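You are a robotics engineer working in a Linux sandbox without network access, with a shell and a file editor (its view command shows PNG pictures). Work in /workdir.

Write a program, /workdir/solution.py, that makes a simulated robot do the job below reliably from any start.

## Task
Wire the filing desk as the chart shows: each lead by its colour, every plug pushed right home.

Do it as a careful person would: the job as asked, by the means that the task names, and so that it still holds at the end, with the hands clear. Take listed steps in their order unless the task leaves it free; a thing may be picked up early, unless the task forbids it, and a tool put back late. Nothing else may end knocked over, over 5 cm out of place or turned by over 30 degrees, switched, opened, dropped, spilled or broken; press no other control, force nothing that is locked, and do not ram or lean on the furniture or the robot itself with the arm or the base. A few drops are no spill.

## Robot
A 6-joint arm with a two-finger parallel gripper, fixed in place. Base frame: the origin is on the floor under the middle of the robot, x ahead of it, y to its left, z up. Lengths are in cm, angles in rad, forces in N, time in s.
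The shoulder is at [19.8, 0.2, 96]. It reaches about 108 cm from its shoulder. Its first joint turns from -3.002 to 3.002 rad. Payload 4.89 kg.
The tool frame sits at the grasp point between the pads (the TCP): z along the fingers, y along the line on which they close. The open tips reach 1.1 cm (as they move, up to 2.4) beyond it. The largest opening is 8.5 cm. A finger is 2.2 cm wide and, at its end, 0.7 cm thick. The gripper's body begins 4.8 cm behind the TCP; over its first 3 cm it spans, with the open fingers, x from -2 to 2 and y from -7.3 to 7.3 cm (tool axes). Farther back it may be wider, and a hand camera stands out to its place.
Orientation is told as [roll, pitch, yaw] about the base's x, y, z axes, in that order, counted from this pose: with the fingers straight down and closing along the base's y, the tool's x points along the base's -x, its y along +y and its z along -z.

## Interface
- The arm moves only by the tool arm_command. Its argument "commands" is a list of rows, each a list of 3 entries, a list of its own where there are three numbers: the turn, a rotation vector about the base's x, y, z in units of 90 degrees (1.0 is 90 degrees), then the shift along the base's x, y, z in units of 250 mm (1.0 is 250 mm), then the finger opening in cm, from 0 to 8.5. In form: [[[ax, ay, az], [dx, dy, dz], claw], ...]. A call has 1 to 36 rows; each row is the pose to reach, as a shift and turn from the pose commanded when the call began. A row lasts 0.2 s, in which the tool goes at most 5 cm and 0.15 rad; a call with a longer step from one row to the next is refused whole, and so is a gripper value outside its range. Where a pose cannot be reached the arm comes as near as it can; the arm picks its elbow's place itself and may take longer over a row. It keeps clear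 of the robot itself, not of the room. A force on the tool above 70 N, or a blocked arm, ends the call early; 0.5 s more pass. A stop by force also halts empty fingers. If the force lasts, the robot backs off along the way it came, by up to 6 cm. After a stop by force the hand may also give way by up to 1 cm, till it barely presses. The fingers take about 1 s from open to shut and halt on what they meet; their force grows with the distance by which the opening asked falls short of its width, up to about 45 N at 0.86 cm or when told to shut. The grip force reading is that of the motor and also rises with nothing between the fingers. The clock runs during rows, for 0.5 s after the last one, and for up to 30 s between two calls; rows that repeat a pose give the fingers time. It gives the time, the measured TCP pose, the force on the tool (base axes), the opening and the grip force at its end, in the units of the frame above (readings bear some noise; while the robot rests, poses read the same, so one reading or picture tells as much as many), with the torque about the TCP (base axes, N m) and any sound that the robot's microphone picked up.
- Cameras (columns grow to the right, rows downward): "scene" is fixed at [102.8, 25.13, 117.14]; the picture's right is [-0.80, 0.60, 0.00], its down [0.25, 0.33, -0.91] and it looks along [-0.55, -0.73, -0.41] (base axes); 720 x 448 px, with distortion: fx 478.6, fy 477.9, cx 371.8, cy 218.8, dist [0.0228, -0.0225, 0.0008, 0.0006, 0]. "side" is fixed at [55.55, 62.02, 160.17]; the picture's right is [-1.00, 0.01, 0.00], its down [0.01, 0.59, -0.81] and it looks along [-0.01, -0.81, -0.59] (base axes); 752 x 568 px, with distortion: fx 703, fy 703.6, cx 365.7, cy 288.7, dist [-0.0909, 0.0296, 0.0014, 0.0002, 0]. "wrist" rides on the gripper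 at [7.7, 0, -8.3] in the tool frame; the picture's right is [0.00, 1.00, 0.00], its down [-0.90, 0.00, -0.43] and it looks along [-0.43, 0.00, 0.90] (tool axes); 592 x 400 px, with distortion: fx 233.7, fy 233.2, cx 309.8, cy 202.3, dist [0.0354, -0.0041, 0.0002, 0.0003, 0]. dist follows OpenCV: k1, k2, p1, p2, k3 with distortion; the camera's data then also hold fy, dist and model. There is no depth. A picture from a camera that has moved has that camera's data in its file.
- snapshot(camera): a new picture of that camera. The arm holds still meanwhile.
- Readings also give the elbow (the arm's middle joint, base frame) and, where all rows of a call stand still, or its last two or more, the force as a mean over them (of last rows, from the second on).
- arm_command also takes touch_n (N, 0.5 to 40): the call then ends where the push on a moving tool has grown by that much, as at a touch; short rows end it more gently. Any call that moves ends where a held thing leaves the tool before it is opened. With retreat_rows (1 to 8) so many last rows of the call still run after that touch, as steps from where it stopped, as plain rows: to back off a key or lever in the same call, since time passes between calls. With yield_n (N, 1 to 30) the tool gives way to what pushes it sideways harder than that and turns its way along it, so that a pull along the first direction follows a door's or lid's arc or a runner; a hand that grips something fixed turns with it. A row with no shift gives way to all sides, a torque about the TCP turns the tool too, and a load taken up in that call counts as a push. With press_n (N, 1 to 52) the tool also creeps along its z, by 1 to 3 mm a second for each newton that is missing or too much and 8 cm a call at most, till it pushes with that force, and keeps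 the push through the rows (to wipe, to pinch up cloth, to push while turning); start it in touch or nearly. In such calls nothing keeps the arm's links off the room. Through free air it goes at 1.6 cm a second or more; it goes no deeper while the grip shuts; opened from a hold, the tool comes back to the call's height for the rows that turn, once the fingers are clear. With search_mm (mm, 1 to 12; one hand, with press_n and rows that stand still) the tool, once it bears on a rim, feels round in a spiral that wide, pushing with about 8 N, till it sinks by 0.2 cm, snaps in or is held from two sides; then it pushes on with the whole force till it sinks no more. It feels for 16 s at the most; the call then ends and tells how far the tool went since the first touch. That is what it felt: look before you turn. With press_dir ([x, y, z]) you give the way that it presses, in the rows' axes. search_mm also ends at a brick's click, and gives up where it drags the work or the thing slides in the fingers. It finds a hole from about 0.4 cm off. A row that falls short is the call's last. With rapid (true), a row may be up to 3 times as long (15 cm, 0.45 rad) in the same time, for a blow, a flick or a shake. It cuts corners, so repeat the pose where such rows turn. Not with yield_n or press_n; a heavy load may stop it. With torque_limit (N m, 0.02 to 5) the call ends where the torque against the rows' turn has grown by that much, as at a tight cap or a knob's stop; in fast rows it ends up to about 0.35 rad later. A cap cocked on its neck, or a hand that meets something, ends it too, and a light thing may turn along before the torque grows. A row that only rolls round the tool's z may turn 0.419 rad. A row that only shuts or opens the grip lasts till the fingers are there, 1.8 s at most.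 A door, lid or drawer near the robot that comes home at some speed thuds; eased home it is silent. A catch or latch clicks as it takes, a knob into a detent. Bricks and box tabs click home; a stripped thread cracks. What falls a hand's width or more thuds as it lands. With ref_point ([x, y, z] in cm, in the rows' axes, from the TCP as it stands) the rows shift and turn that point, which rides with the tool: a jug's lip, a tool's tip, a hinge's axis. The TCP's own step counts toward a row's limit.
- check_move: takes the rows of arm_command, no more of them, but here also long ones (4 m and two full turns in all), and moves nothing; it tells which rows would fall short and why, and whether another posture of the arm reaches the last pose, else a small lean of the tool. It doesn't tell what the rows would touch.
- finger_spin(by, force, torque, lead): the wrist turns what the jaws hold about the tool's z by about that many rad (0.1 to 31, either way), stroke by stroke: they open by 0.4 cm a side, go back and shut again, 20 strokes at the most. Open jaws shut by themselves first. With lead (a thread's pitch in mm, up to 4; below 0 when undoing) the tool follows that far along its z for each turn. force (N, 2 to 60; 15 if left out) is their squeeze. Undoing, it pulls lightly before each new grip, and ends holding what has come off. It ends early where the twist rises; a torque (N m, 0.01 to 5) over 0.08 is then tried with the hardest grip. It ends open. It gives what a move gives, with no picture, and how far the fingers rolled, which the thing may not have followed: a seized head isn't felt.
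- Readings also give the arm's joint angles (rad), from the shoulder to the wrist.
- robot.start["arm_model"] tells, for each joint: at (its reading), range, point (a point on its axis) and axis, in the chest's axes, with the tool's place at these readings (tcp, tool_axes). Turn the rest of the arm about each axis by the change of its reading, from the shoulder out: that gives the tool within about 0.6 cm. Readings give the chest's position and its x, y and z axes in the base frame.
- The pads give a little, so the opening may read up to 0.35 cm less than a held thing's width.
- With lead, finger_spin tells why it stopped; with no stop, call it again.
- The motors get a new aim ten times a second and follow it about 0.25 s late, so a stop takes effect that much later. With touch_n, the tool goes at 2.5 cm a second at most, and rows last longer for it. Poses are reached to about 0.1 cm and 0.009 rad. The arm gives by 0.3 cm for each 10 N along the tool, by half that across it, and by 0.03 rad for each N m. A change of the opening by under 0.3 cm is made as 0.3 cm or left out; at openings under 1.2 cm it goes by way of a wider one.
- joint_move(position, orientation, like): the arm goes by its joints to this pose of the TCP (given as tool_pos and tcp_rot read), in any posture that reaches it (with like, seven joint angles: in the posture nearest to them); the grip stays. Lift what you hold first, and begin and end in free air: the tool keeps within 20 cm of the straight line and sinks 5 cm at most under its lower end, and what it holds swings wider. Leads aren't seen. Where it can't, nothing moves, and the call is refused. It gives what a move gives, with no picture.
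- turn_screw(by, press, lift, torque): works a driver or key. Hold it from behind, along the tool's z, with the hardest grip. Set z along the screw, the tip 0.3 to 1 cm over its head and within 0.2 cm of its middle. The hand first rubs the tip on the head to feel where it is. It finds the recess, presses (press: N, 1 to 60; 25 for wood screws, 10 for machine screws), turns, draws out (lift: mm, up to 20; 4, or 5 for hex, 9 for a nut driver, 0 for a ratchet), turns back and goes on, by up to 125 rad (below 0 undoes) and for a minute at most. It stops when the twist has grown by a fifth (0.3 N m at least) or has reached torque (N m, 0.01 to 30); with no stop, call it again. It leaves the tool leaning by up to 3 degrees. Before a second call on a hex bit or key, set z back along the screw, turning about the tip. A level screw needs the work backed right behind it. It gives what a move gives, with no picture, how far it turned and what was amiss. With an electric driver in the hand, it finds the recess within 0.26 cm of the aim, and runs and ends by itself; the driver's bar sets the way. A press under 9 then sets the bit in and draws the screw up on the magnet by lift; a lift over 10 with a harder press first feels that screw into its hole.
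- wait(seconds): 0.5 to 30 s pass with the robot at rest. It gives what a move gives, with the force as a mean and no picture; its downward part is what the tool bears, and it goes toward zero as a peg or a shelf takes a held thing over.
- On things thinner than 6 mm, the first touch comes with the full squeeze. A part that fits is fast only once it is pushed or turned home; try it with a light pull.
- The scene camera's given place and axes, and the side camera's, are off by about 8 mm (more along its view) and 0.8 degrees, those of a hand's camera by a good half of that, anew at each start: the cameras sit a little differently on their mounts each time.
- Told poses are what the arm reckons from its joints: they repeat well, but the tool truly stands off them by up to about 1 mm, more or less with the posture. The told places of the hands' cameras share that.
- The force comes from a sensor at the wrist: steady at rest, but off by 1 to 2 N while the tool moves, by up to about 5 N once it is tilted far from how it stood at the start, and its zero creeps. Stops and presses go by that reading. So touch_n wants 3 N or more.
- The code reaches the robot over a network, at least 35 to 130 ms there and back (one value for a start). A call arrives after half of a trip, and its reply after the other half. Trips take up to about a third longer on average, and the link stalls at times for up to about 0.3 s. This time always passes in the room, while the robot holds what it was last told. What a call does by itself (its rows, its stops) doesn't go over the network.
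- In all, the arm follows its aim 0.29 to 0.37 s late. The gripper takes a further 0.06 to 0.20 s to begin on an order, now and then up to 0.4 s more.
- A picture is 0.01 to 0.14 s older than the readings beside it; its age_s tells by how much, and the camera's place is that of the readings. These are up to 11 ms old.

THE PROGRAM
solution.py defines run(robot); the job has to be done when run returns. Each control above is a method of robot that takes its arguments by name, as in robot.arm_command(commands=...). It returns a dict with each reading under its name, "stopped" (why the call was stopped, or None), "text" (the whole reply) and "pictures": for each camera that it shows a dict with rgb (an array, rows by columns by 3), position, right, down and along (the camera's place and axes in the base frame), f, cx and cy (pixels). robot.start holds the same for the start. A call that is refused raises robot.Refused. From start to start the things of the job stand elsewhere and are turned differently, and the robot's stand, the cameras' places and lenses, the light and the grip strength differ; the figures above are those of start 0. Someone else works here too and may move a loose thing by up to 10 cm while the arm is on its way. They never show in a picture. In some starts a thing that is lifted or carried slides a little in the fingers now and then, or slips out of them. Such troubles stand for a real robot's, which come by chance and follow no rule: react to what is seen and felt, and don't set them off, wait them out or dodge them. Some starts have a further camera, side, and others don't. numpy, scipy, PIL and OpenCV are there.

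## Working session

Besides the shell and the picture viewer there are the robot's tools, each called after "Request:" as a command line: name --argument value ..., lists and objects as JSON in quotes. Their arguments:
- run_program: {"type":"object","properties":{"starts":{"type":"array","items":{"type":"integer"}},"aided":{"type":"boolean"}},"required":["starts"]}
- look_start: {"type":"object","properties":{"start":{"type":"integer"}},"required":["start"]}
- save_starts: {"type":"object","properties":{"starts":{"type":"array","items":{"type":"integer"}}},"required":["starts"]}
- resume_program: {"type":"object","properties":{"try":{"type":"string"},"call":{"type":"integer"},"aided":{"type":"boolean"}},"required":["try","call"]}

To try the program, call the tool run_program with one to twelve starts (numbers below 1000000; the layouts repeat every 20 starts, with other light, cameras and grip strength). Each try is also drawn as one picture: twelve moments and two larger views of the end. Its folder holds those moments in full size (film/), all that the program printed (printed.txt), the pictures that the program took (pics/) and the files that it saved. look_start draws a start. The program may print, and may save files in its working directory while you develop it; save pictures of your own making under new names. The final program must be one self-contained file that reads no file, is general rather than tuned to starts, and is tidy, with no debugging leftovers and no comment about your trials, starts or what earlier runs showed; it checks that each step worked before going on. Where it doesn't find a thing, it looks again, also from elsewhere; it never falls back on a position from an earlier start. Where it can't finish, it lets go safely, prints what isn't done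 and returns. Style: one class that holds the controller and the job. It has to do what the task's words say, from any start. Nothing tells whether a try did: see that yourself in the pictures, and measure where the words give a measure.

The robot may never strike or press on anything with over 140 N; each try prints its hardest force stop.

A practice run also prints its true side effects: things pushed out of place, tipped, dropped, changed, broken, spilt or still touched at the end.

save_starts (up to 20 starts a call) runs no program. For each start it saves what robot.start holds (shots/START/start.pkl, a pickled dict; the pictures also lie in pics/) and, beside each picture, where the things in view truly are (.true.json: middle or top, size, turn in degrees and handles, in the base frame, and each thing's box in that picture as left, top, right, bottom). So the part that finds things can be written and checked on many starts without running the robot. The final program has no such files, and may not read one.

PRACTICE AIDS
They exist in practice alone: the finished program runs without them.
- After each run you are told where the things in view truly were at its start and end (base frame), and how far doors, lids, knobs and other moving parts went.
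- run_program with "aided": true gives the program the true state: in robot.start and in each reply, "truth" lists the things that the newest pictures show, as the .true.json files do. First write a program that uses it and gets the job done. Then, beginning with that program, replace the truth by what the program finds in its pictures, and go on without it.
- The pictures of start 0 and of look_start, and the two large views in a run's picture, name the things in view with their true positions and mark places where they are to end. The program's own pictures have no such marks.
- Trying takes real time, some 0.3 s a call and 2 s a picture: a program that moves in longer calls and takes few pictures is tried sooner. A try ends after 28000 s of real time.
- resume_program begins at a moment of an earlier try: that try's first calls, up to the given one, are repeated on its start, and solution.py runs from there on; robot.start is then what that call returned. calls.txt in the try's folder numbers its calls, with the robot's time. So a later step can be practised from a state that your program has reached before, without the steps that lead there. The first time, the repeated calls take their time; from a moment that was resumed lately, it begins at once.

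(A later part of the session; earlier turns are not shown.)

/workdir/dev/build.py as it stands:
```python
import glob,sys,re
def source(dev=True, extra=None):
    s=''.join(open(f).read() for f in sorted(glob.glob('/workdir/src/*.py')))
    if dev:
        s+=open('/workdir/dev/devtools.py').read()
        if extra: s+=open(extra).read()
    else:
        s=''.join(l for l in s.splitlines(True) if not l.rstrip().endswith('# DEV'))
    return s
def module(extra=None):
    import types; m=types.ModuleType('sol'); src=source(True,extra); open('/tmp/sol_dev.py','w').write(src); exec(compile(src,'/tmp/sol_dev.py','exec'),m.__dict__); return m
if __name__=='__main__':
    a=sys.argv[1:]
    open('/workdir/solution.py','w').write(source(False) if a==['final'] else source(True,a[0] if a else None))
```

Request:
run_program --starts '[133,134,128,130,144,141]'

```text
start 133: the program ran to its end; ended at 969 s after 644 calls; force stops 0; side effects: none; picture: runs/019_start133/film.png
truly, at the start (base frame, cm): green lead middle [8.0, 67.7, 72.8]; green plug middle [10.8, 77.1, 73.0], turned -36.0 degrees; green plug middle [16.0, 73.2, 73.0], turned -36.0 degrees; purple lead middle [2.3, 78.5, 72.8]; purple plug middle [4.2, 87.5, 73.0], turned -28.0 degrees; purple plug middle [8.6, 85.2, 73.0], turned -28.0 degrees; white lead middle [20.3, 60.0, 72.8]; white plug middle [24.4, 68.4, 73.0], turned -43.0 degrees; white plug middle [28.4, 64.7, 73.0], turned -43.0 degrees; yellow lead middle [44.3, 35.1, 72.7]; yellow plug middle [45.7, 49.3, 73.1], turned -45.0 degrees; yellow plug middle [58.5, 36.6, 73.1], turned -45.0 degrees; red lead middle [28.6, 40.7, 73.0]; red plug middle [33.0, 49.0, 73.1], turned -44.0 degrees; red plug middle [36.7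, 45.2, 73.1], turned -43.0 degrees; black lead middle [32.8, 46.3, 72.8]
truly, at the end (base frame, cm): green lead middle [14.4, 71.8, 74.8]; green plug middle [12.1, 84.4, 76.3], turned -45.0 degrees; green plug middle [26.9, 69.6, 76.3], turned -45.0 degrees; purple lead middle [15.1, 69.3, 74.6]; purple plug middle [18.1, 78.4, 76.3], turned -45.0 degrees; purple plug middle [23.5, 73.0, 76.3], turned -45.0 degrees; white lead middle [30.5, 54.8, 74.8]; white plug middle [30.3, 66.2, 76.3], turned -45.0 degrees; white plug middle [42.0, 54.5, 76.3], turned -45.0 degrees; yellow lead middle [43.3, 42.4, 75.1]; yellow plug middle [37.2, 59.6, 76.3], turned -44.0 degrees; yellow plug middle [60.7, 36.1, 76.3], turned -45.0 degrees; red lead middle [45.5, 39.8, 74.4]; red plug middle [45.7, 50.8, 76.3], turned -45.0 degrees; red plug middle [56.2, 40.4, 76.3], turned -46.0 degrees; black lead middle [36.5, 49.1, 74.6]

start 134: the program ran to its end; ended at 1249 s after 820 calls; force stops 1, the hardest at 95 N; side effects: none; picture: runs/019_start134/film.png
truly, at the start (base frame, cm): green lead middle [46.1, 44.8, 72.7]; green plug middle [54.8, 49.1, 73.0], turned -83.0 degrees; green plug middle [55.6, 42.7, 73.0], turned -83.0 degrees; purple lead middle [48.7, 60.5, 72.8]; purple plug middle [56.1, 66.1, 73.0], turned -69.0 degrees; purple plug middle [57.9, 61.4, 73.0], turned -69.0 degrees; white lead middle [59.6, 47.8, 73.1]; white plug middle [67.0, 51.3, 73.0], turned -85.0 degrees; white plug middle [67.4, 45.8, 73.0], turned -86.0 degrees; yellow lead middle [53.3, -1.2, 72.7]; yellow plug middle [63.4, 8.4, 73.1], turned -85.0 degrees; yellow plug middle [65.1, -9.5, 73.1], turned -85.0 degrees; red lead middle [56.2, 19.1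, 72.8]; red plug middle [65.1, 21.4, 73.1], turned -92.0 degrees; red plug middle [65.0, 16.2, 73.1], turned -92.0 degrees; black lead middle [48.3, 29.1, 72.7]
truly, at the end (base frame, cm): green lead middle [61.4, 49.3, 74.6]; green plug middle [68.2, 61.1, 76.2], turned -89.0 degrees; green plug middle [68.2, 40.1, 76.2], turned -89.0 degrees; purple lead middle [59.7, 48.3, 74.5]; purple plug middle [68.3, 52.6, 76.3], turned -90.0 degrees; purple plug middle [68.3, 45.0, 76.3], turned -90.0 degrees; white lead middle [60.9, 28.3, 75.0]; white plug middle [68.3, 35.4, 76.3], turned -90.0 degrees; white plug middle [68.3, 18.8, 76.3], turned -90.0 degrees; yellow lead middle [61.0, 9.4, 73.9]; yellow plug middle [68.5, 25.8, 76.3], turned -89.0 degrees; yellow plug middle [68.4, -7.4, 76.3], turned -91.0 degrees; red lead middle [60.4, 6.0, 74.4]; red plug middle [68.3, 13.6, 76.3], turned -90.0 degrees; red plug middle [68.3, -1.2, 76.3], turned -90.0 degrees; black lead middle [60.6, 18.8, 74.4]

start 128: the program ran to its end; ended at 1120 s after 759 calls; force stops 0; side effects: none; picture: runs/019_start128/film.png
truly, at the start (base frame, cm): green lead middle [17.2, 54.9, 72.7]; green plug middle [22.3, 63.2, 73.0], turned -51.0 degrees; green plug middle [26.4, 58.1, 73.0], turned -51.0 degrees; purple lead middle [14.8, 66.5, 72.8]; purple plug middle [18.7, 74.8, 73.0], turned -41.0 degrees; purple plug middle [22.5, 71.5, 73.0], turned -41.0 degrees; white lead middle [36.7, 48.7, 72.8]; white plug middle [39.9, 57.5, 73.0], turned -38.0 degrees; white plug middle [44.3, 54.1, 73.0], turned -38.0 degrees; yellow lead middle [55.4, 16.4, 72.6]; yellow plug middle [50.0, 29.5, 73.1], turned -17.0 degrees; yellow plug middle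 [67.3, 24.3, 73.1], turned -17.0 degrees; red lead middle [43.0, 36.3, 72.9]; red plug middle [49.7, 42.8, 73.1], turned -60.0 degrees; red plug middle [52.0, 38.3, 73.1], turned -62.0 degrees; black lead middle [38.0, 39.9, 73.0]
truly, at the end (base frame, cm): green lead middle [28.3, 65.1, 75.3]; green plug middle [26.2, 77.3, 76.3], turned -45.0 degrees; green plug middle [41.0, 62.5, 76.3], turned -45.0 degrees; purple lead middle [29.0, 62.4, 74.5]; purple plug middle [32.3, 71.3, 76.3], turned -45.0 degrees; purple plug middle [37.6, 66.0, 76.3], turned -45.0 degrees; white lead middle [44.7, 47.7, 74.6]; white plug middle [44.4, 59.2, 76.3], turned -45.0 degrees; white plug middle [56.1, 47.4, 76.3], turned -46.0 degrees; yellow lead middle [57.7, 35.5, 74.0]; yellow plug middle [51.4, 52.5, 76.3], turned -44.0 degrees; yellow plug middle [74.8, 29.0, 76.3], turned -45.0 degrees; red lead middle [59.3, 33.3, 74.4]; red plug middle [59.9, 43.8, 76.3], turned -45.0 degrees; red plug middle [70.3, 33.3, 76.3], turned -46.0 degrees; black lead middle [51.3, 41.7, 74.7]

start 130: the program ran to its end; ended at 1672 s after 1075 calls; force stops 0; side effects: none; picture: runs/019_start130/film.png
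truly, at the start (base frame, cm): green lead middle [16.0, 64.0, 72.7]; green plug middle [21.3, 72.7, 73.0], turned -44.0 degrees; green plug middle [24.7, 67.1, 73.0], turned -47.0 degrees; purple lead middle [16.8, 77.9, 72.8]; purple plug middle [20.4, 86.3, 73.0], turned -39.0 degrees; purple plug middle [24.3, 83.1, 73.0], turned -39.0 degrees; white lead middle [26.9, 60.8, 72.8]; white plug middle [33.8, 67.1, 73.0], turned -61.0 degrees; white plug middle [36.1, 62.3, 73.0], turned -65.0 degrees; yellow lead middle [56.6, 31.6, 72.7]; yellow plug middle [59.8, 45.4, 73.1], turned -52.0 degrees; yellow plug middle [70.9, 31.2, 73.1], turned -52.0 degrees; red lead middle [44.0, 46.3, 72.8]; red plug middle [50.6, 52.6, 73.1], turned -59.0 degrees; red plug middle [53.1, 48.3, 73.1], turned -61.0 degrees; black lead middle [35.4, 52.0, 72.8]
truly, at the end (base frame, cm): green lead middle [28.5, 71.9, 75.2]; green plug middle [26.2, 84.3, 76.3], turned -43.0 degrees; green plug middle [41.0, 69.6, 76.3], turned -45.0 degrees; purple lead middle [29.0, 69.5, 74.4]; purple plug middle [32.2, 78.4, 76.2], turned -45.0 degrees; purple plug middle [37.6, 73.0, 76.3], turned -45.0 degrees; white lead middle [45.4, 54.5, 74.4]; white plug middle [44.4, 66.2, 76.3], turned -45.0 degrees; white plug middle [56.2, 54.5, 76.3], turned -45.0 degrees; yellow lead middle [57.6, 42.3, 74.4]; yellow plug middle [51.4, 59.5, 76.3], turned -44.0 degrees; yellow plug middle [74.8, 36.1, 76.3], turned -46.0 degrees; red lead middle [59.7, 39.8, 74.5]; red plug middle [59.9, 50.8, 76.3], turned -45.0 degrees; red plug middle [70.3, 40.4, 76.3], turned -46.0 degrees; black lead middle [50.6, 49.2, 74.5]

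start 144: the program ran to its end; ended at 1035 s after 653 calls; force stops 0; side effects: none; picture: runs/019_start144/film.png
truly, at the start (base frame, cm): green lead middle [65.3, -13.8, 72.9]; green plug middle [75.0, -16.1, 73.0], turned -119.0 degrees; green plug middle [71.5, -20.7, 73.1], turned -117.0 degrees; purple lead middle [72.1, 0.2, 72.7]; purple plug middle [75.9, -8.3, 73.0], turned -172.0 degrees; purple plug middle [70.9, -9.0, 73.0], turned -172.0 degrees; white lead middle [69.1, -19.5, 72.8]; white plug middle [76.4, -25.5, 73.0], turned -149.0 degrees; white plug middle [71.6, -28.3, 73.0], turned -143.0 degrees; yellow lead middle [32.5, -44.5, 72.8]; yellow plug middle [47.1, -41.1, 73.2], turned -113.0 degrees; yellow plug middle [38.0, -56.9, 73.1], turned -114.0 degrees; red lead middle [44.1, -38.7, 72.8]; red plug middle [51.5, -44.1, 73.1], turned -144.0 degrees; red plug middle [47.5, -47.4, 73.1], turned -141.0 degrees; black lead middle [51.5, -30.9, 72.8]
truly, at the end (base frame, cm): green lead middle [71.6, -21.4, 75.0]; green plug middle [84.3, -19.2, 76.3], turned -132.0 degrees; green plug middle [69.6, -34.0, 76.3], turned -135.0 degrees; purple lead middle [69.4, -22.2, 74.4]; purple plug middle [78.4, -25.2, 76.3], turned -135.0 degrees; purple plug middle [73.0, -30.6, 76.3], turned -135.0 degrees; white lead middle [54.9, -37.8, 74.3]; white plug middle [66.2, -37.3, 76.3], turned -135.0 degrees; white plug middle [54.5, -49.1, 76.3], turned -135.0 degrees; yellow lead middle [42.6, -50.3, 74.6]; yellow plug middle [59.5, -44.3, 76.3], turned -134.0 degrees; yellow plug middle [36.1, -67.8, 76.3], turned -136.0 degrees; red lead middle [39.8, -52.6, 74.4]; red plug middle [50.8, -52.8, 76.3], turned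 -135.0 degrees; red plug middle [40.4, -63.3, 76.3], turned -135.0 degrees; black lead middle [49.0, -43.7, 74.7]

start 141: the program ran to its end; ended at 1208 s after 825 calls; force stops 0; side effects: none; picture: runs/019_start141/film.png
truly, at the start (base frame, cm): green lead middle [37.4, 43.8, 72.9]; green plug middle [40.0, 53.2, 73.0], turned -35.0 degrees; green plug middle [45.4, 49.4, 73.1], turned -35.0 degrees; purple lead middle [39.6, 57.2, 72.8]; purple plug middle [45.3, 64.1, 73.0], turned -49.0 degrees; purple plug middle [48.5, 60.3, 73.0], turned -49.0 degrees; white lead middle [45.0, 48.1, 72.8]; white plug middle [50.0, 56.1, 73.0], turned -49.0 degrees; white plug middle [53.6, 51.9, 73.0], turned -49.0 degrees; yellow lead middle [71.1, 18.5, 72.7]; yellow plug middle [74.7, 32.3, 73.1], turned -53.0 degrees; yellow plug middle [85.4, 17.8, 73.1], turned -53.0 degrees; red lead middle [44.3, 35.5, 72.9]; red plug middle [51.9, 40.8, 73.1], turned -72.0 degrees; red plug middle [53.6, 35.8, 73.1], turned -71.0 degrees; black lead middle [51.8, 38.3, 72.8]
truly, at the end (base frame, cm): green lead middle [42.5, 57.9, 74.9]; green plug middle [40.4, 70.2, 76.3], turned -44.0 degrees; green plug middle [55.1, 55.5, 76.2], turned -46.0 degrees; purple lead middle [42.5, 56.3, 74.4]; purple plug middle [46.4, 64.3, 76.3], turned -45.0 degrees; purple plug middle [51.8, 58.9, 76.3], turned -45.0 degrees; white lead middle [59.6, 40.3, 74.5]; white plug middle [58.6, 52.0, 76.3], turned -43.0 degrees; white plug middle [70.3, 40.3, 76.2], turned -46.0 degrees; yellow lead middle [71.5, 27.8, 74.0]; yellow plug middle [65.5, 45.4, 76.3], turned -43.0 degrees; yellow plug middle [88.9, 22.0, 76.3], turned -47.0 degrees; red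 lead middle [73.8, 26.0, 75.7]; red plug middle [74.0, 36.7, 76.3], turned -159.0 degrees; red plug middle [84.4, 26.2, 76.3], turned 102.0 degrees; black lead middle [64.9, 34.8, 74.1]
```

```bash
cd /workdir && python3 dev/lg.py 019_start134 019_start141 019_start130 | grep -v -E "^ +[0-9.]+ c[0-9]+ (lay down|review)" | cut -c1-125; for d in runs/019*; do cat $d/printed.txt | head -5; done
```

```text
== 019_start134
  ok: green green
 150.3 c114 close white 0.61 [15.2 -2.12 0.74 0.07 0.01 0.25]
 161.3 c122 gripped white 1.69 plug in 0.0 [15.24 -2.71 0.67] 2.9
 171.5 c125 WARN released [21.6 -9. 8. ] 0.21 stopped in row 4: the force on the tool changed by as much as was asked; the co
 175.7 c127 PLUG white slip printer DATA False
 182.2 c135 close white 0.64 [21.66 -7.75 3.09 -0.78 0.24 0.36]
 189.7 c139 gripped white 1.85 plug in 0.05 [20.84 -8.58 2.74] 2.9
 189.7 c139 WARN released [20.7 -8.7 5.2] 1.85 None
 197.4 c142 PLUG white slip printer DATA False
 204.7 c150 close white 0.69 [21.65 -8.09 1.76 -0.98 0.14 0.22]
 213.0 c154 gripped white 0.0 plug in 0.29 [21.24 -8.54 1.61] 2.6
 213.0 c154 WARN released [21. -8.7 4. ] 0.0 None
 218.8 c156 PLUG white slip printer DATA False
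 226.4 c164 close white 0.67 [21.74 -7.96 1.11 -1.1 0.08 0.17]
 234.0 c167 mv 1 [22.48 -7.62 3.53] F [-0.1 -1.3 4. ] w 1.51 0.0 stopped in row 1: the force on the tool passed its limit at 
 235.1 c168 gripped white 0.0 move 0.34 [22.72 -7.46 1.13] 2.9
 235.1 c168 WARN released [22.4 -7.7 3.6] 0.0 None
 241.2 c170 PLUG white slip printer DATA False
 248.8 c178 close white 0.66 [21.76 -8.48 0.63 -1.33 -0. 0.09]
 258.0 c182 gripped white 1.69 move 0.28 [22.25 -8.37 0.53] 2.9
 294.0 c196 close white 0.63 [47.51 -7.86 1.03 -0.49 -0.26 0.06]
 304.9 c203 gripped white 1.69 plug in 0.0 [47.24 -8.37 1.12] 2.9
 320.6 c211 push 0 0 [0.01 0.07 0.06] [-1. -3.6 3.2] [0.03 0.07 0.1 ] [1.5 -18.3 7. ] -0.73 [1.5 -18.3 7. ] False
 327.8 c218 push 0 -0.17 [-0.02 -0. 0.07] [0.1 -8. 1.7] [-0.04 -0.01 0.1 ] [1.4 -19.3 6. ] -0.81 [1.4 -19.3 6. ] False
 335.3 c225 push 0 0.17 [-0.01 0.18 0.06] [-0.3 -3.4 1.3] [-0.02 0.23 0.07] [1. -18.2 6.8] -0.57 [1. -18.2 6.8] False
 341.7 c231 push 0.17 0 [-0. -0. -0.] [-1.1 -3.5 0.7] [0.01 0. 0.02] [1.1 -18. 4.7] -0.8 [1.1 -18. 4.7] False
 347.9 c237 push -0.17 0 [-0.03 -0.04 0.01] [0.1 -4.5 1.1] [-0.04 -0.03 0.04] [1.2 -17.5 4.7] -0.83 [1.2 -17.5 4.7] False
 351.6 c239 DROP white [42.2 -5.1 5.5]
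 354.0 c241 WARN released [42.2 -6. 8.3] 0.0 None
 358.2 c243 PLUG white slip printer DATA False
 396.1 c276 shove green signing unit DATA -0.05 [6.1 -31.1 6.7] 0.81 True
 420.7 c298 close purple 0.68 [-0.27 -11.7 0.54 0.37 0. -0. ]
 432.1 c306 gripped purple 1.69 plug in 0.0 [-0.06 -12.26 0.38] 2.9
 459.0 c319 push 0 0 [-0.03 0.01 0.01] [-0.2 -4.5 1.3] [-0.01 0.25 0.02] [3.3 -17.8 3.7] 0.01 [3.1 -32.5 4.7] True
 465.1 c322 PLUG purple filing computer BACKUP True
  ok: purple yellow yellow
 630.6 c437 close red 0.68 [44.89 -4.54 0.62 -0.03 0.01 -0.02]
 637.5 c440 pinched 0.23 0.49 [44.83 -12.73 0.16] 0.04
 649.3 c443 PLUG red power unit C False
  ok: red
 730.2 c497 close red 0.53 [40.09 -10.51 0.8 1.04 0.12 -0.04]
 738.0 c500 pinched 0.29 0.46 [46.17 -13.16 0.16] 1.34
 748.0 c503 PLUG red slip printer POWER False
 756.3 c511 close red 0.53 [45.25 -11.95 0.67 1.18 0.05 -0.03]
 763.8 c514 pinched 0.31 0.41 [49.12 -13.56 0.16] 1.15
 773.5 c517 PLUG red slip printer POWER False
  ok: red
 833.4 c559 close black 0.51 [35.15 -10.83 0.59 0.15 0. -0. ]
 840.8 c563 gripped black 1.2 move 0.29 [34.99 -9.74 0.38] 2.4
 874.5 c577 close black 0.65 [58.04 -5.68 0.6 -0.44 -0.01 0. ]
 885.1 c584 gripped black 1.2 plug in 0.0 [57.78 -6.22 0.4 ] 2.4
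 904.0 c596 push 0 0 [-0.02 0.1 -0. ] [0. -3.1 0.4] [0.01 0.87 0.01] [0.9 -19. 4. ] 0.06 [1. -25.5 5.7] True
 909.9 c599 PLUG black power unit A True
  ok: black orange orange
1084.8 c714 close white 0.66 [35.5 -7.91 0.96 0.62 0.12 0.06]
1091.4 c717 pinched 0.29 0.46 [37.47 -13.46 0.16] -0.13
1102.6 c720 PLUG white filing computer PRINT False
  ok: white
1167.5 c765 close white 0.67 [41.4 -18.93 0.94 -0.98 -0.24 0.02]
1179.6 c773 gripped white 1.69 plug in 0.0 [40.92 -19.26 1.01] 2.9
1207.7 c789 push 0 0 [-0.04 0.08 0.02] [0.2 -6. 4. ] [0. 0.29 0.03] [1.2 -17.9 4.3] 0.45 [1.3 -38.2 3.6] False
1225.6 c802 shove white slip printer DATA -0.05 [1.6 -33.6 8.1] 0.81 True
1231.6 c805 PLUG white slip printer DATA True
end 1248.6
== 019_start141
  ok: black black green green white
 311.5 c216 close white 0.67 [24.63 -8.23 0.85 1.04 0.13 -0.06]
 324.1 c224 gripped white 1.68 plug in 0.0 [25.14 -8.53 0.7 ] 2.9
 330.4 c226 DROP white [25.9 -9. 5.4]
 333.1 c228 WARN released [25.9 -9.8 8. ] 0.0 None
 337.4 c230 PLUG white filing computer PRINT False
  ok: white purple purple yellow
 550.3 c386 close yellow 0.68 [68.38 -6.68 0.66 -0.82 0.02 -0. ]
 563.8 c394 gripped yellow 1.47 plug in 0.0 [67.94 -7.09 0.38] 2.7
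 583.7 c407 push 0 0 [0.03 0.24 -0.02] [-1.6 -3.4 0.6] [0.04 0.84 0.04] [-2.4 -16.7 2.5] 0.48 [-1.5 -4.9 0.9] False
 601.5 c420 shove yellow line modem NET -0.04 [-4.7 -32.3 3.7] 0.8 True
 607.5 c423 PLUG yellow line modem NET True
  ok: orange orange
 739.4 c517 close red 0.17 [36.54 -12.83 0.66 2.56 -0.06 0. ]
 747.1 c520 pinched 0.32 3.84 [38.28 -10.26 0.16] -0.7
 758.1 c524 PLUG red power unit C False
 771.5 c538 close red 0.35 [41.7 -7.56 0.6 -0.31 -0.03 -0. ]
 778.7 c541 pinched 0.21 0.57 [40.19 -16.06 0.16] -0.04
 790.2 c544 PLUG red power unit C False
 797.3 c552 close red 0.42 [41.64 -14.01 0.63 -0.5 -0. -0.02]
 808.5 c559 gripped red 1.19 plug in 0.28 [41.48 -14.6 0.44] 2.1
 818.3 c561 DROP red [47.9 -9.2 5.5]
 821.0 c563 WARN released [47.9 -10.1 7.8] 0.0 None
 825.4 c565 PLUG red power unit C False
 832.1 c573 close red 0.64 [46.48 -9.67 0.92 -0.49 -0.14 -0.02]
 840.1 c577 gripped red 1.19 move 0.55 [46.86 -8.64 0.65] 2.0999999999999996
 860.9 c582 WARN released [54.8 -4.7 6. ] 1.19 stopped in row 13: the force on the tool changed by as much as was asked; the 
 868.5 c585 PLUG red power unit C False
 875.5 c594 close red 0.64 [55.06 -7.5 0.63 0.19 -0.03 -0. ]
 882.2 c597 pinched 0.21 0.48 [55.84 -11.61 0.16] -0.11
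 893.5 c600 PLUG red power unit C False
 924.8 c636 close red 0.68 [56.88 -17.5 0.62 -0.57 0.01 -0.03]
 936.0 c643 gripped red 1.19 plug in 0.0 [56.55 -18. 0.42] 2.4
 959.3 c654 push 0 0 [0.02 0.16 -0.01] [-0.6 -3.6 0.1] [0.02 0.82 -0.01] [-2.2 -16.6 3.1] 0.03 [-4. -28.6 4.6] True
 965.3 c657 PLUG red power unit C True
 972.9 c665 close red 0.41 [39.49 -9.92 0.65 1.23 -0. -0.08]
 985.2 c673 WARN descent stopped [38.62 -9.68 3.96] [-0.9 2.2 3. ]
 985.2 c673 WARN released [38.6 -9.7 4. ] 2.2 stopped in row 11: the force on the tool changed by as much as was asked; the c
 990.7 c675 PLUG red slip printer POWER False
1017.4 c694 close red 0.4 [39.51 -9.98 0.63 1.23 0. -0.07]
1031.9 c703 pinched 0.24 1.55 [52.87 -12.78 0.16] 1.38
1043.8 c707 PLUG red slip printer POWER False
1050.9 c715 close red 0.57 [44.95 -11.14 0.67 1.29 -0. 0. ]
1064.5 c724 pinched 0.28 0.63 [55.32 -13.59 0.16] 1.16
1074.4 c727 PLUG red slip printer POWER False
1081.6 c735 close red 0.66 [48.36 -10.63 0.83 1.22 -0.17 0. ]
1089.8 c738 pinched 0.17 0.55 [51.83 -11.79 0.39] 1.32
1099.8 c741 PLUG red slip printer POWER False
1106.2 c749 review power unit A 0.39 [-0.07 -0.05 0.03]
1108.1 c751 review slip printer POWER 0.12 [0.14 2.02 -0.03] (none)
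1130.3 c773 close red 0.66 [53.61 -11.13 0.74 0.98 -0.11 -0.04]
1143.5 c781 gripped red 1.19 plug in 0.04 [54.35 -11.63 0.72] 2.4
1166.7 c793 push 0 0 [0.01 0.28 -0.02] [0.6 -4.2 0.8] [0.02 0.88 -0.04] [0.6 -18.5 4.6] 0.09 [-1. -27.6 5.6] True
1172.5 c796 PLUG red slip printer POWER True
1176.6 c802 review power unit A 0.4 [-0.03 0.02 0.01]
1199.1 c820 shove black filing computer POWER -0.01 [1.3 -34.7 10.4] 0.8 True
end 1207.9
== 019_start130
 45.7 c43 close yellow 0.67 [51.26 -5.25 0.6 -0.12 0. -0. ]
 57.2 c50 gripped yellow 1.48 plug in 0.0 [51.19 -5.85 0.38] 2.7
 65.9 c52 DROP yellow [46.1 -3.6 5.5]
 68.8 c54 WARN released [46.1 -4.4 7.7] 0.0 None
 73.3 c56 PLUG yellow filing computer NET False
  ok: yellow yellow purple purple
 305.1 c211 close green 0.46 [11.18 -14.6 0.55 -0.05 0.03 -0.01]
 312.2 c214 pinched 0.68 0.41 [11.06 -17.29 0.16] -0.05
 322.3 c217 PLUG green filing computer SIGN False
 329.9 c225 close green 0.69 [11.67 -19.61 0.54 -0.35 0.02 -0. ]
 341.6 c232 gripped green 1.69 plug in 0.0 [11.47 -20.17 0.38] 2.9
 352.3 c234 DROP green [17.3 -9.1 5.5]
 355.0 c236 WARN released [17.3 -10. 7.7] 0.0 None
 359.5 c238 PLUG green filing computer SIGN False
  ok: green
 417.1 c277 close green 0.69 [17.79 -10.78 0.92 -1.1 -0.12 0.31]
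 426.3 c281 gripped green 1.77 plug in 0.53 [16.53 -11.58 1.03] 2.6
 443.1 c286 WARN released [27.2 -13.3 8.7] 1.77 stopped in row 11: the force on the tool changed by as much as was asked; the
 452.7 c289 PLUG green filing computer SIGN False
 461.7 c297 close green 0.63 [27. -11.69 0.76 -0.38 -0.02 0.23]
 475.9 c307 gripped green 1.79 plug in 1.0 [26.78 -12.25 0.7 ] 2.9
 492.9 c312 WARN released [27.8 -11.7 8.2] 1.79 stopped in row 11: the force on the tool changed by as much as was asked; the
 502.4 c315 PLUG green filing computer SIGN False
 534.8 c341 shove green signing unit DATA -0.08 [4.3 -31.5 6.2] 0.88 True
 554.8 c357 close orange 0.68 [78.35 -4.69 0.61 0.14 0. -0.04]
 566.6 c364 gripped orange 1.2 plug in 0.0 [78.43 -5.28 0.39] 2.4
 597.2 c379 push 0 0 [-0.04 0. 0.01] [-2.8 -5. 0.9] [-0.03 0.31 0.04] [-3.2 -17.8 3.8] 0.36 [-4.7 -39.8 7.4] False
 616.7 c393 shove orange power unit B -0.02 [-2.5 -33.1 7.7] 0.81 True
 623.0 c396 PLUG orange power unit B True
  ok: orange red
 755.9 c481 close red 0.22 [63.47 -1.78 0.81 -0.01 0.05 0.32]
 755.9 c481 PLUG red slip printer POWER False
 776.7 c499 close red 0.53 [46.83 -10. 0.58 1. -0. -0.03]
 784.3 c502 pinched 0.29 0.45 [51.2 -12.82 0.16] 1.0
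 795.3 c505 PLUG red slip printer POWER False
 802.5 c513 close red 0.68 [50.25 -11.77 0.57 0.7 -0. 0. ]
 815.5 c521 gripped red 1.2 plug in 0.05 [51.22 -12.92 0.38] 2.4
 824.3 c523 DROP red [50.2 -5.6 5.5]
 827.1 c525 WARN released [50.3 -7.3 7.7] 0.0 None
 831.6 c527 PLUG red slip printer POWER False
  ok: red black
 944.2 c601 close black 0.46 [24.43 -7.62 0.57 1.08 -0. -0.09]
 952.7 c604 pinched 0.23 0.44 [29.66 -9.84 0.16] 1.28
 964.2 c607 PLUG black filing computer POWER False
  ok: black
1021.5 c646 close white 0.59 [22.59 -9.88 0.64 -0.35 -0. -0.12]
1028.8 c649 pinched 0.23 0.47 [20.4 -16.2 0.16] -0.27
1039.5 c652 PLUG white slip printer DATA False
1046.8 c660 close white 0.57 [20.19 -15.95 0.85 -0.12 0.07 0.31]
1053.6 c663 pinched 0.29 0.42 [19.82 -19.12 0.16] -0.12
1064.2 c666 PLUG white slip printer DATA False
1071.8 c674 close white 0.58 [19.47 -20.48 0.82 -0.24 0.05 0.29]
1078.7 c677 pinched 0.29 0.8 [18.61 -24.07 0.16] -0.24
1087.5 c680 PLUG white slip printer DATA False
1095.2 c688 close white 0.57 [18.3 -20.43 0.78 -0.13 0.05 0.23]
1102.2 c691 pinched 0.29 0.85 [17.7 -24.58 0.16] -0.2
1110.7 c694 PLUG white slip printer DATA False
1118.3 c702 close white 0.57 [17.71 -20.27 0.81 -0.09 0.06 0.26]
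1125.2 c705 pinched 0.21 1.03 [17.3 -24.44 0.16] -0.15
1133.5 c708 PLUG white slip printer DATA False
1139.6 c715 review filing computer SIGN 0.12 [0.13 2. -0.03] (none)
1141.7 c717 review filing computer PRINT 0.12 [0.13 2. -0.04] (none)
1144.4 c719 review slip printer DATA 0.12 [0.13 1.99 -0.03] (none)
1159.4 c732 close green 0.59 [19.09 -20.48 0.75 -0.27 -0.09 0.06]
1164.7 c734 WARN descent stopped [19.45 -19.69 3.55] [-0.1 0.6 0.5]
1164.7 c734 WARN released [19.4 -19.7 3.5] 2.6 stopped in row 11: the force on the tool changed by as much as was asked; the 
1170.5 c736 PLUG green filing computer SIGN False
1178.0 c744 close green 0.58 [19.13 -20.46 0.72 -0.27 -0.08 0.1 ]
1183.3 c746 WARN descent stopped [19.44 -19.72 3.55] [-0.4 0.4 0.7]
1183.3 c746 WARN released [19.4 -19.7 3.5] 2.6 stopped in row 11: the force on the tool changed by as much as was asked; the 
1189.2 c748 PLUG green filing computer SIGN False
1196.8 c756 close green 0.58 [19.12 -20.49 0.74 -0.28 -0.08 0.07]
1201.9 c758 WARN descent stopped [19.51 -19.75 3.56] [-0.1 0.1 1. ]
1201.9 c758 WARN released [19.5 -19.8 3.6] 2.6 stopped in row 10: the force on the tool changed by as much as was asked; the 
1207.8 c760 PLUG green filing computer SIGN False
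1231.2 c778 close green 0.58 [19.13 -20.46 0.77 -0.27 -0.08 0.08]
1236.4 c780 WARN descent stopped [19.5 -19.67 3.55] [-0.4 0.2 0.8]
1236.4 c780 WARN released [19.5 -19.7 3.5] 2.6 stopped in row 10: the force on the tool changed by as much as was asked; the 
1242.2 c782 PLUG green filing computer SIGN False
1263.7 c800 close green 0.59 [19.13 -20.44 0.74 -0.27 -0.07 0.1 ]
1269.1 c802 WARN descent stopped [19.46 -19.66 3.56] [-0.4 0.6 0.9]
1269.1 c802 WARN released [19.5 -19.7 3.6] 2.6 stopped in row 11: the force on the tool changed by as much as was asked; the 
1275.0 c804 PLUG green filing computer SIGN False
1299.6 c826 review slip printer DATA 0.12 [0.13 2. -0.03] (none)
1301.5 c828 review filing computer PRINT 0.12 [0.13 2. -0.04] (none)
1303.5 c830 review filing computer SIGN 0.12 [0.13 2.01 -0.03] (none)
1324.0 c849 close white 0.57 [17.16 -20.22 0.73 -0.05 0.09 -0.09]
1331.0 c852 pinched 0.29 0.88 [16.96 -24.4 0.16] -0.05
1339.3 c855 PLUG white slip printer DATA False
1346.9 c863 close white 0.55 [16.99 -20.53 0.79 -0.03 0.07 0.2 ]
1353.9 c866 pinched 0.23 1.26 [16.89 -24.23 0.16] -0.03
1362.4 c869 PLUG white slip printer DATA False
1370.2 c877 close white 0.59 [16.43 -20.85 0.84 0.06 0.07 -0.21]
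1378.1 c881 gripped white 1.69 move 1.02 [16.22 -19.77 0.85] 2.5999999999999996
1398.5 c884 DROP white [41.8 -3.6 5.5]
1401.3 c886 WARN released [41.8 -2.8 7.9] 0.0 None
1405.9 c888 PLUG white slip printer DATA False
  ok: white
1470.4 c937 close white 0.64 [20.06 -16.39 0.87 1.56 0.15 -0.19]
1479.0 c940 pinched 0.23 0.45 [24.74 -16.35 0.16] -1.51
1489.1 c943 PLUG white filing computer PRINT False
1496.5 c950 review filing computer SIGN 0.12 [0.13 2.01 -0.03] (none)
1498.5 c952 review filing computer PRINT 0.12 [0.13 2. -0.04] (none)
1524.1 c976 review filing computer SIGN 0.12 [0.13 2. -0.03] (none)
1526.8 c978 review filing computer PRINT 0.12 [0.13 2. -0.04] (none)
1557.0 c1003 close green 0.6 [24.5 -14.19 0.53 -0.39 -0. -0. ]
1569.0 c1011 gripped green 1.72 plug in 0.0 [24.27 -14.74 0.38] 2.9
1592.8 c1024 push 0 0 [-0.07 0.07 0.03] [-0.5 -3.2 1.1] [-0.08 0.45 0.03] [0.2 -16.4 3.8] 0.19 [1.4 -33.2 6.4] True
1599.1 c1027 PLUG green filing computer SIGN True
  ok: white
end 1672.2
```

```bash
cd /workdir && awk '$1>226 && $1<236' runs/019_start134/log.txt | cut -c1-330; python3 dev/cl.py 019_start134 135 164 019_start130 660 688 732
```

```text
 226.4 c163    mv 4 [21.72  0.9  13.5 ] err [ 0.01 -0.02  0.08] [ 0.002 -0.002  0.003] F [-0.6 -0.5  0.6] w 2.68 0.0   
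 226.4 c164 close white 0.67 [21.74 -7.96  1.11 -1.1   0.08  0.17] [[np.float64(1.0)], [np.float64(0.99)], [np.float64(0.99)]]
 226.4 c164 grips {'plug in': np.float64(0.59), 'move': np.float64(0.34), 'pull': np.float64(0.46)} 18
 229.7 c165    mv 10 [22.46 -7.6   8.  ] err [ 0.02 -0.05 -0.01] [-0.     0.001  0.002] F [-0.2  0.1  0.2] w 2.99 0.1   
 232.2 c166    mv 9 [22.46 -7.6   3.52] err [ 0.04 -0.05  0.02] [-0.     0.001  0.004] F [ 0.  -0.3  0.6] w 2.99 0.0   {'touch_n': 5}
 234.0 c167    mv 1 [22.48 -7.62  3.53] err [-0.03 -0.05  0.12] [ 0.002  0.007 -0.002] F [-0.1 -1.3  4. ] w 1.51 0.0  stopped in row 1: the force on the tool passed its limit at 95 N (the readings are from after the stop); the commanded pose is now the measured one 
 235.1 c168    mv 1 [22.45 -7.68  3.65] err [-0.01  0.01 -0.02] [ 0.    -0.001 -0.   ] F [-0.1 -0.1  0.6] w 0.0 29.4   
 235.1 c168 gripped white 0.0 move 0.34 [22.72 -7.46  1.13] 2.9
 235.1 c168 WARN released [22.4 -7.7  3.6] 0.0 None
close white 0.64 [21.66 -7.75  3.09 -0.78  0.24  0.36] [[np.float64(0.97)], [np.float64(0.98)], [np.float64(1.0)]]
grips {'plug in': np.float64(0.05), 'move': np.float64(0.26), 'pull': np.float64(0.5)} 18
135 ('plug in', array([20.8, -8.6,  2.7])) True 0.5
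close white 0.67 [21.74 -7.96  1.11 -1.1   0.08  0.17] [[np.float64(1.0)], [np.float64(0.99)], [np.float64(0.99)]]
grips {'plug in': np.float64(0.27), 'move': np.float64(0.34), 'pull': np.float64(0.46)} 18
164 ('plug in', array([21.3, -8.4,  1. ])) True 0.5
close white 0.57 [ 20.19 -15.95   0.85  -0.12   0.07   0.31] [[np.float64(0.81)], [np.float64(0.92)], [np.float64(0.93)]]
grips {'plug in': np.float64(2.29), 'move': np.float64(3.22), 'pull': np.float64(0.42)} 15
660 ('pull', array([ 19.8, -19.1,   0.2])) True 0.5
close white 0.57 [ 18.3  -20.43   0.78  -0.13   0.05   0.23] [[np.float64(0.89)], [np.float64(0.89)], [np.float64(0.95)]]
grips {'plug in': np.float64(8.59), 'move': np.float64(3.62), 'pull': np.float64(0.85)} 6
688 ('pull', array([ 17.7, -24.6,   0.2])) True 0.4
close green 0.59 [ 19.09 -20.48   0.75  -0.27  -0.09   0.06] [[np.float64(0.91)], [np.float64(0.9)], [np.float64(0.93)]]
grips {'plug in': np.float64(4.2), 'move': np.float64(2.28), 'pull': 9} 2
732 ('move', array([ 19.5, -19.5,   0.6])) True 0.3
```

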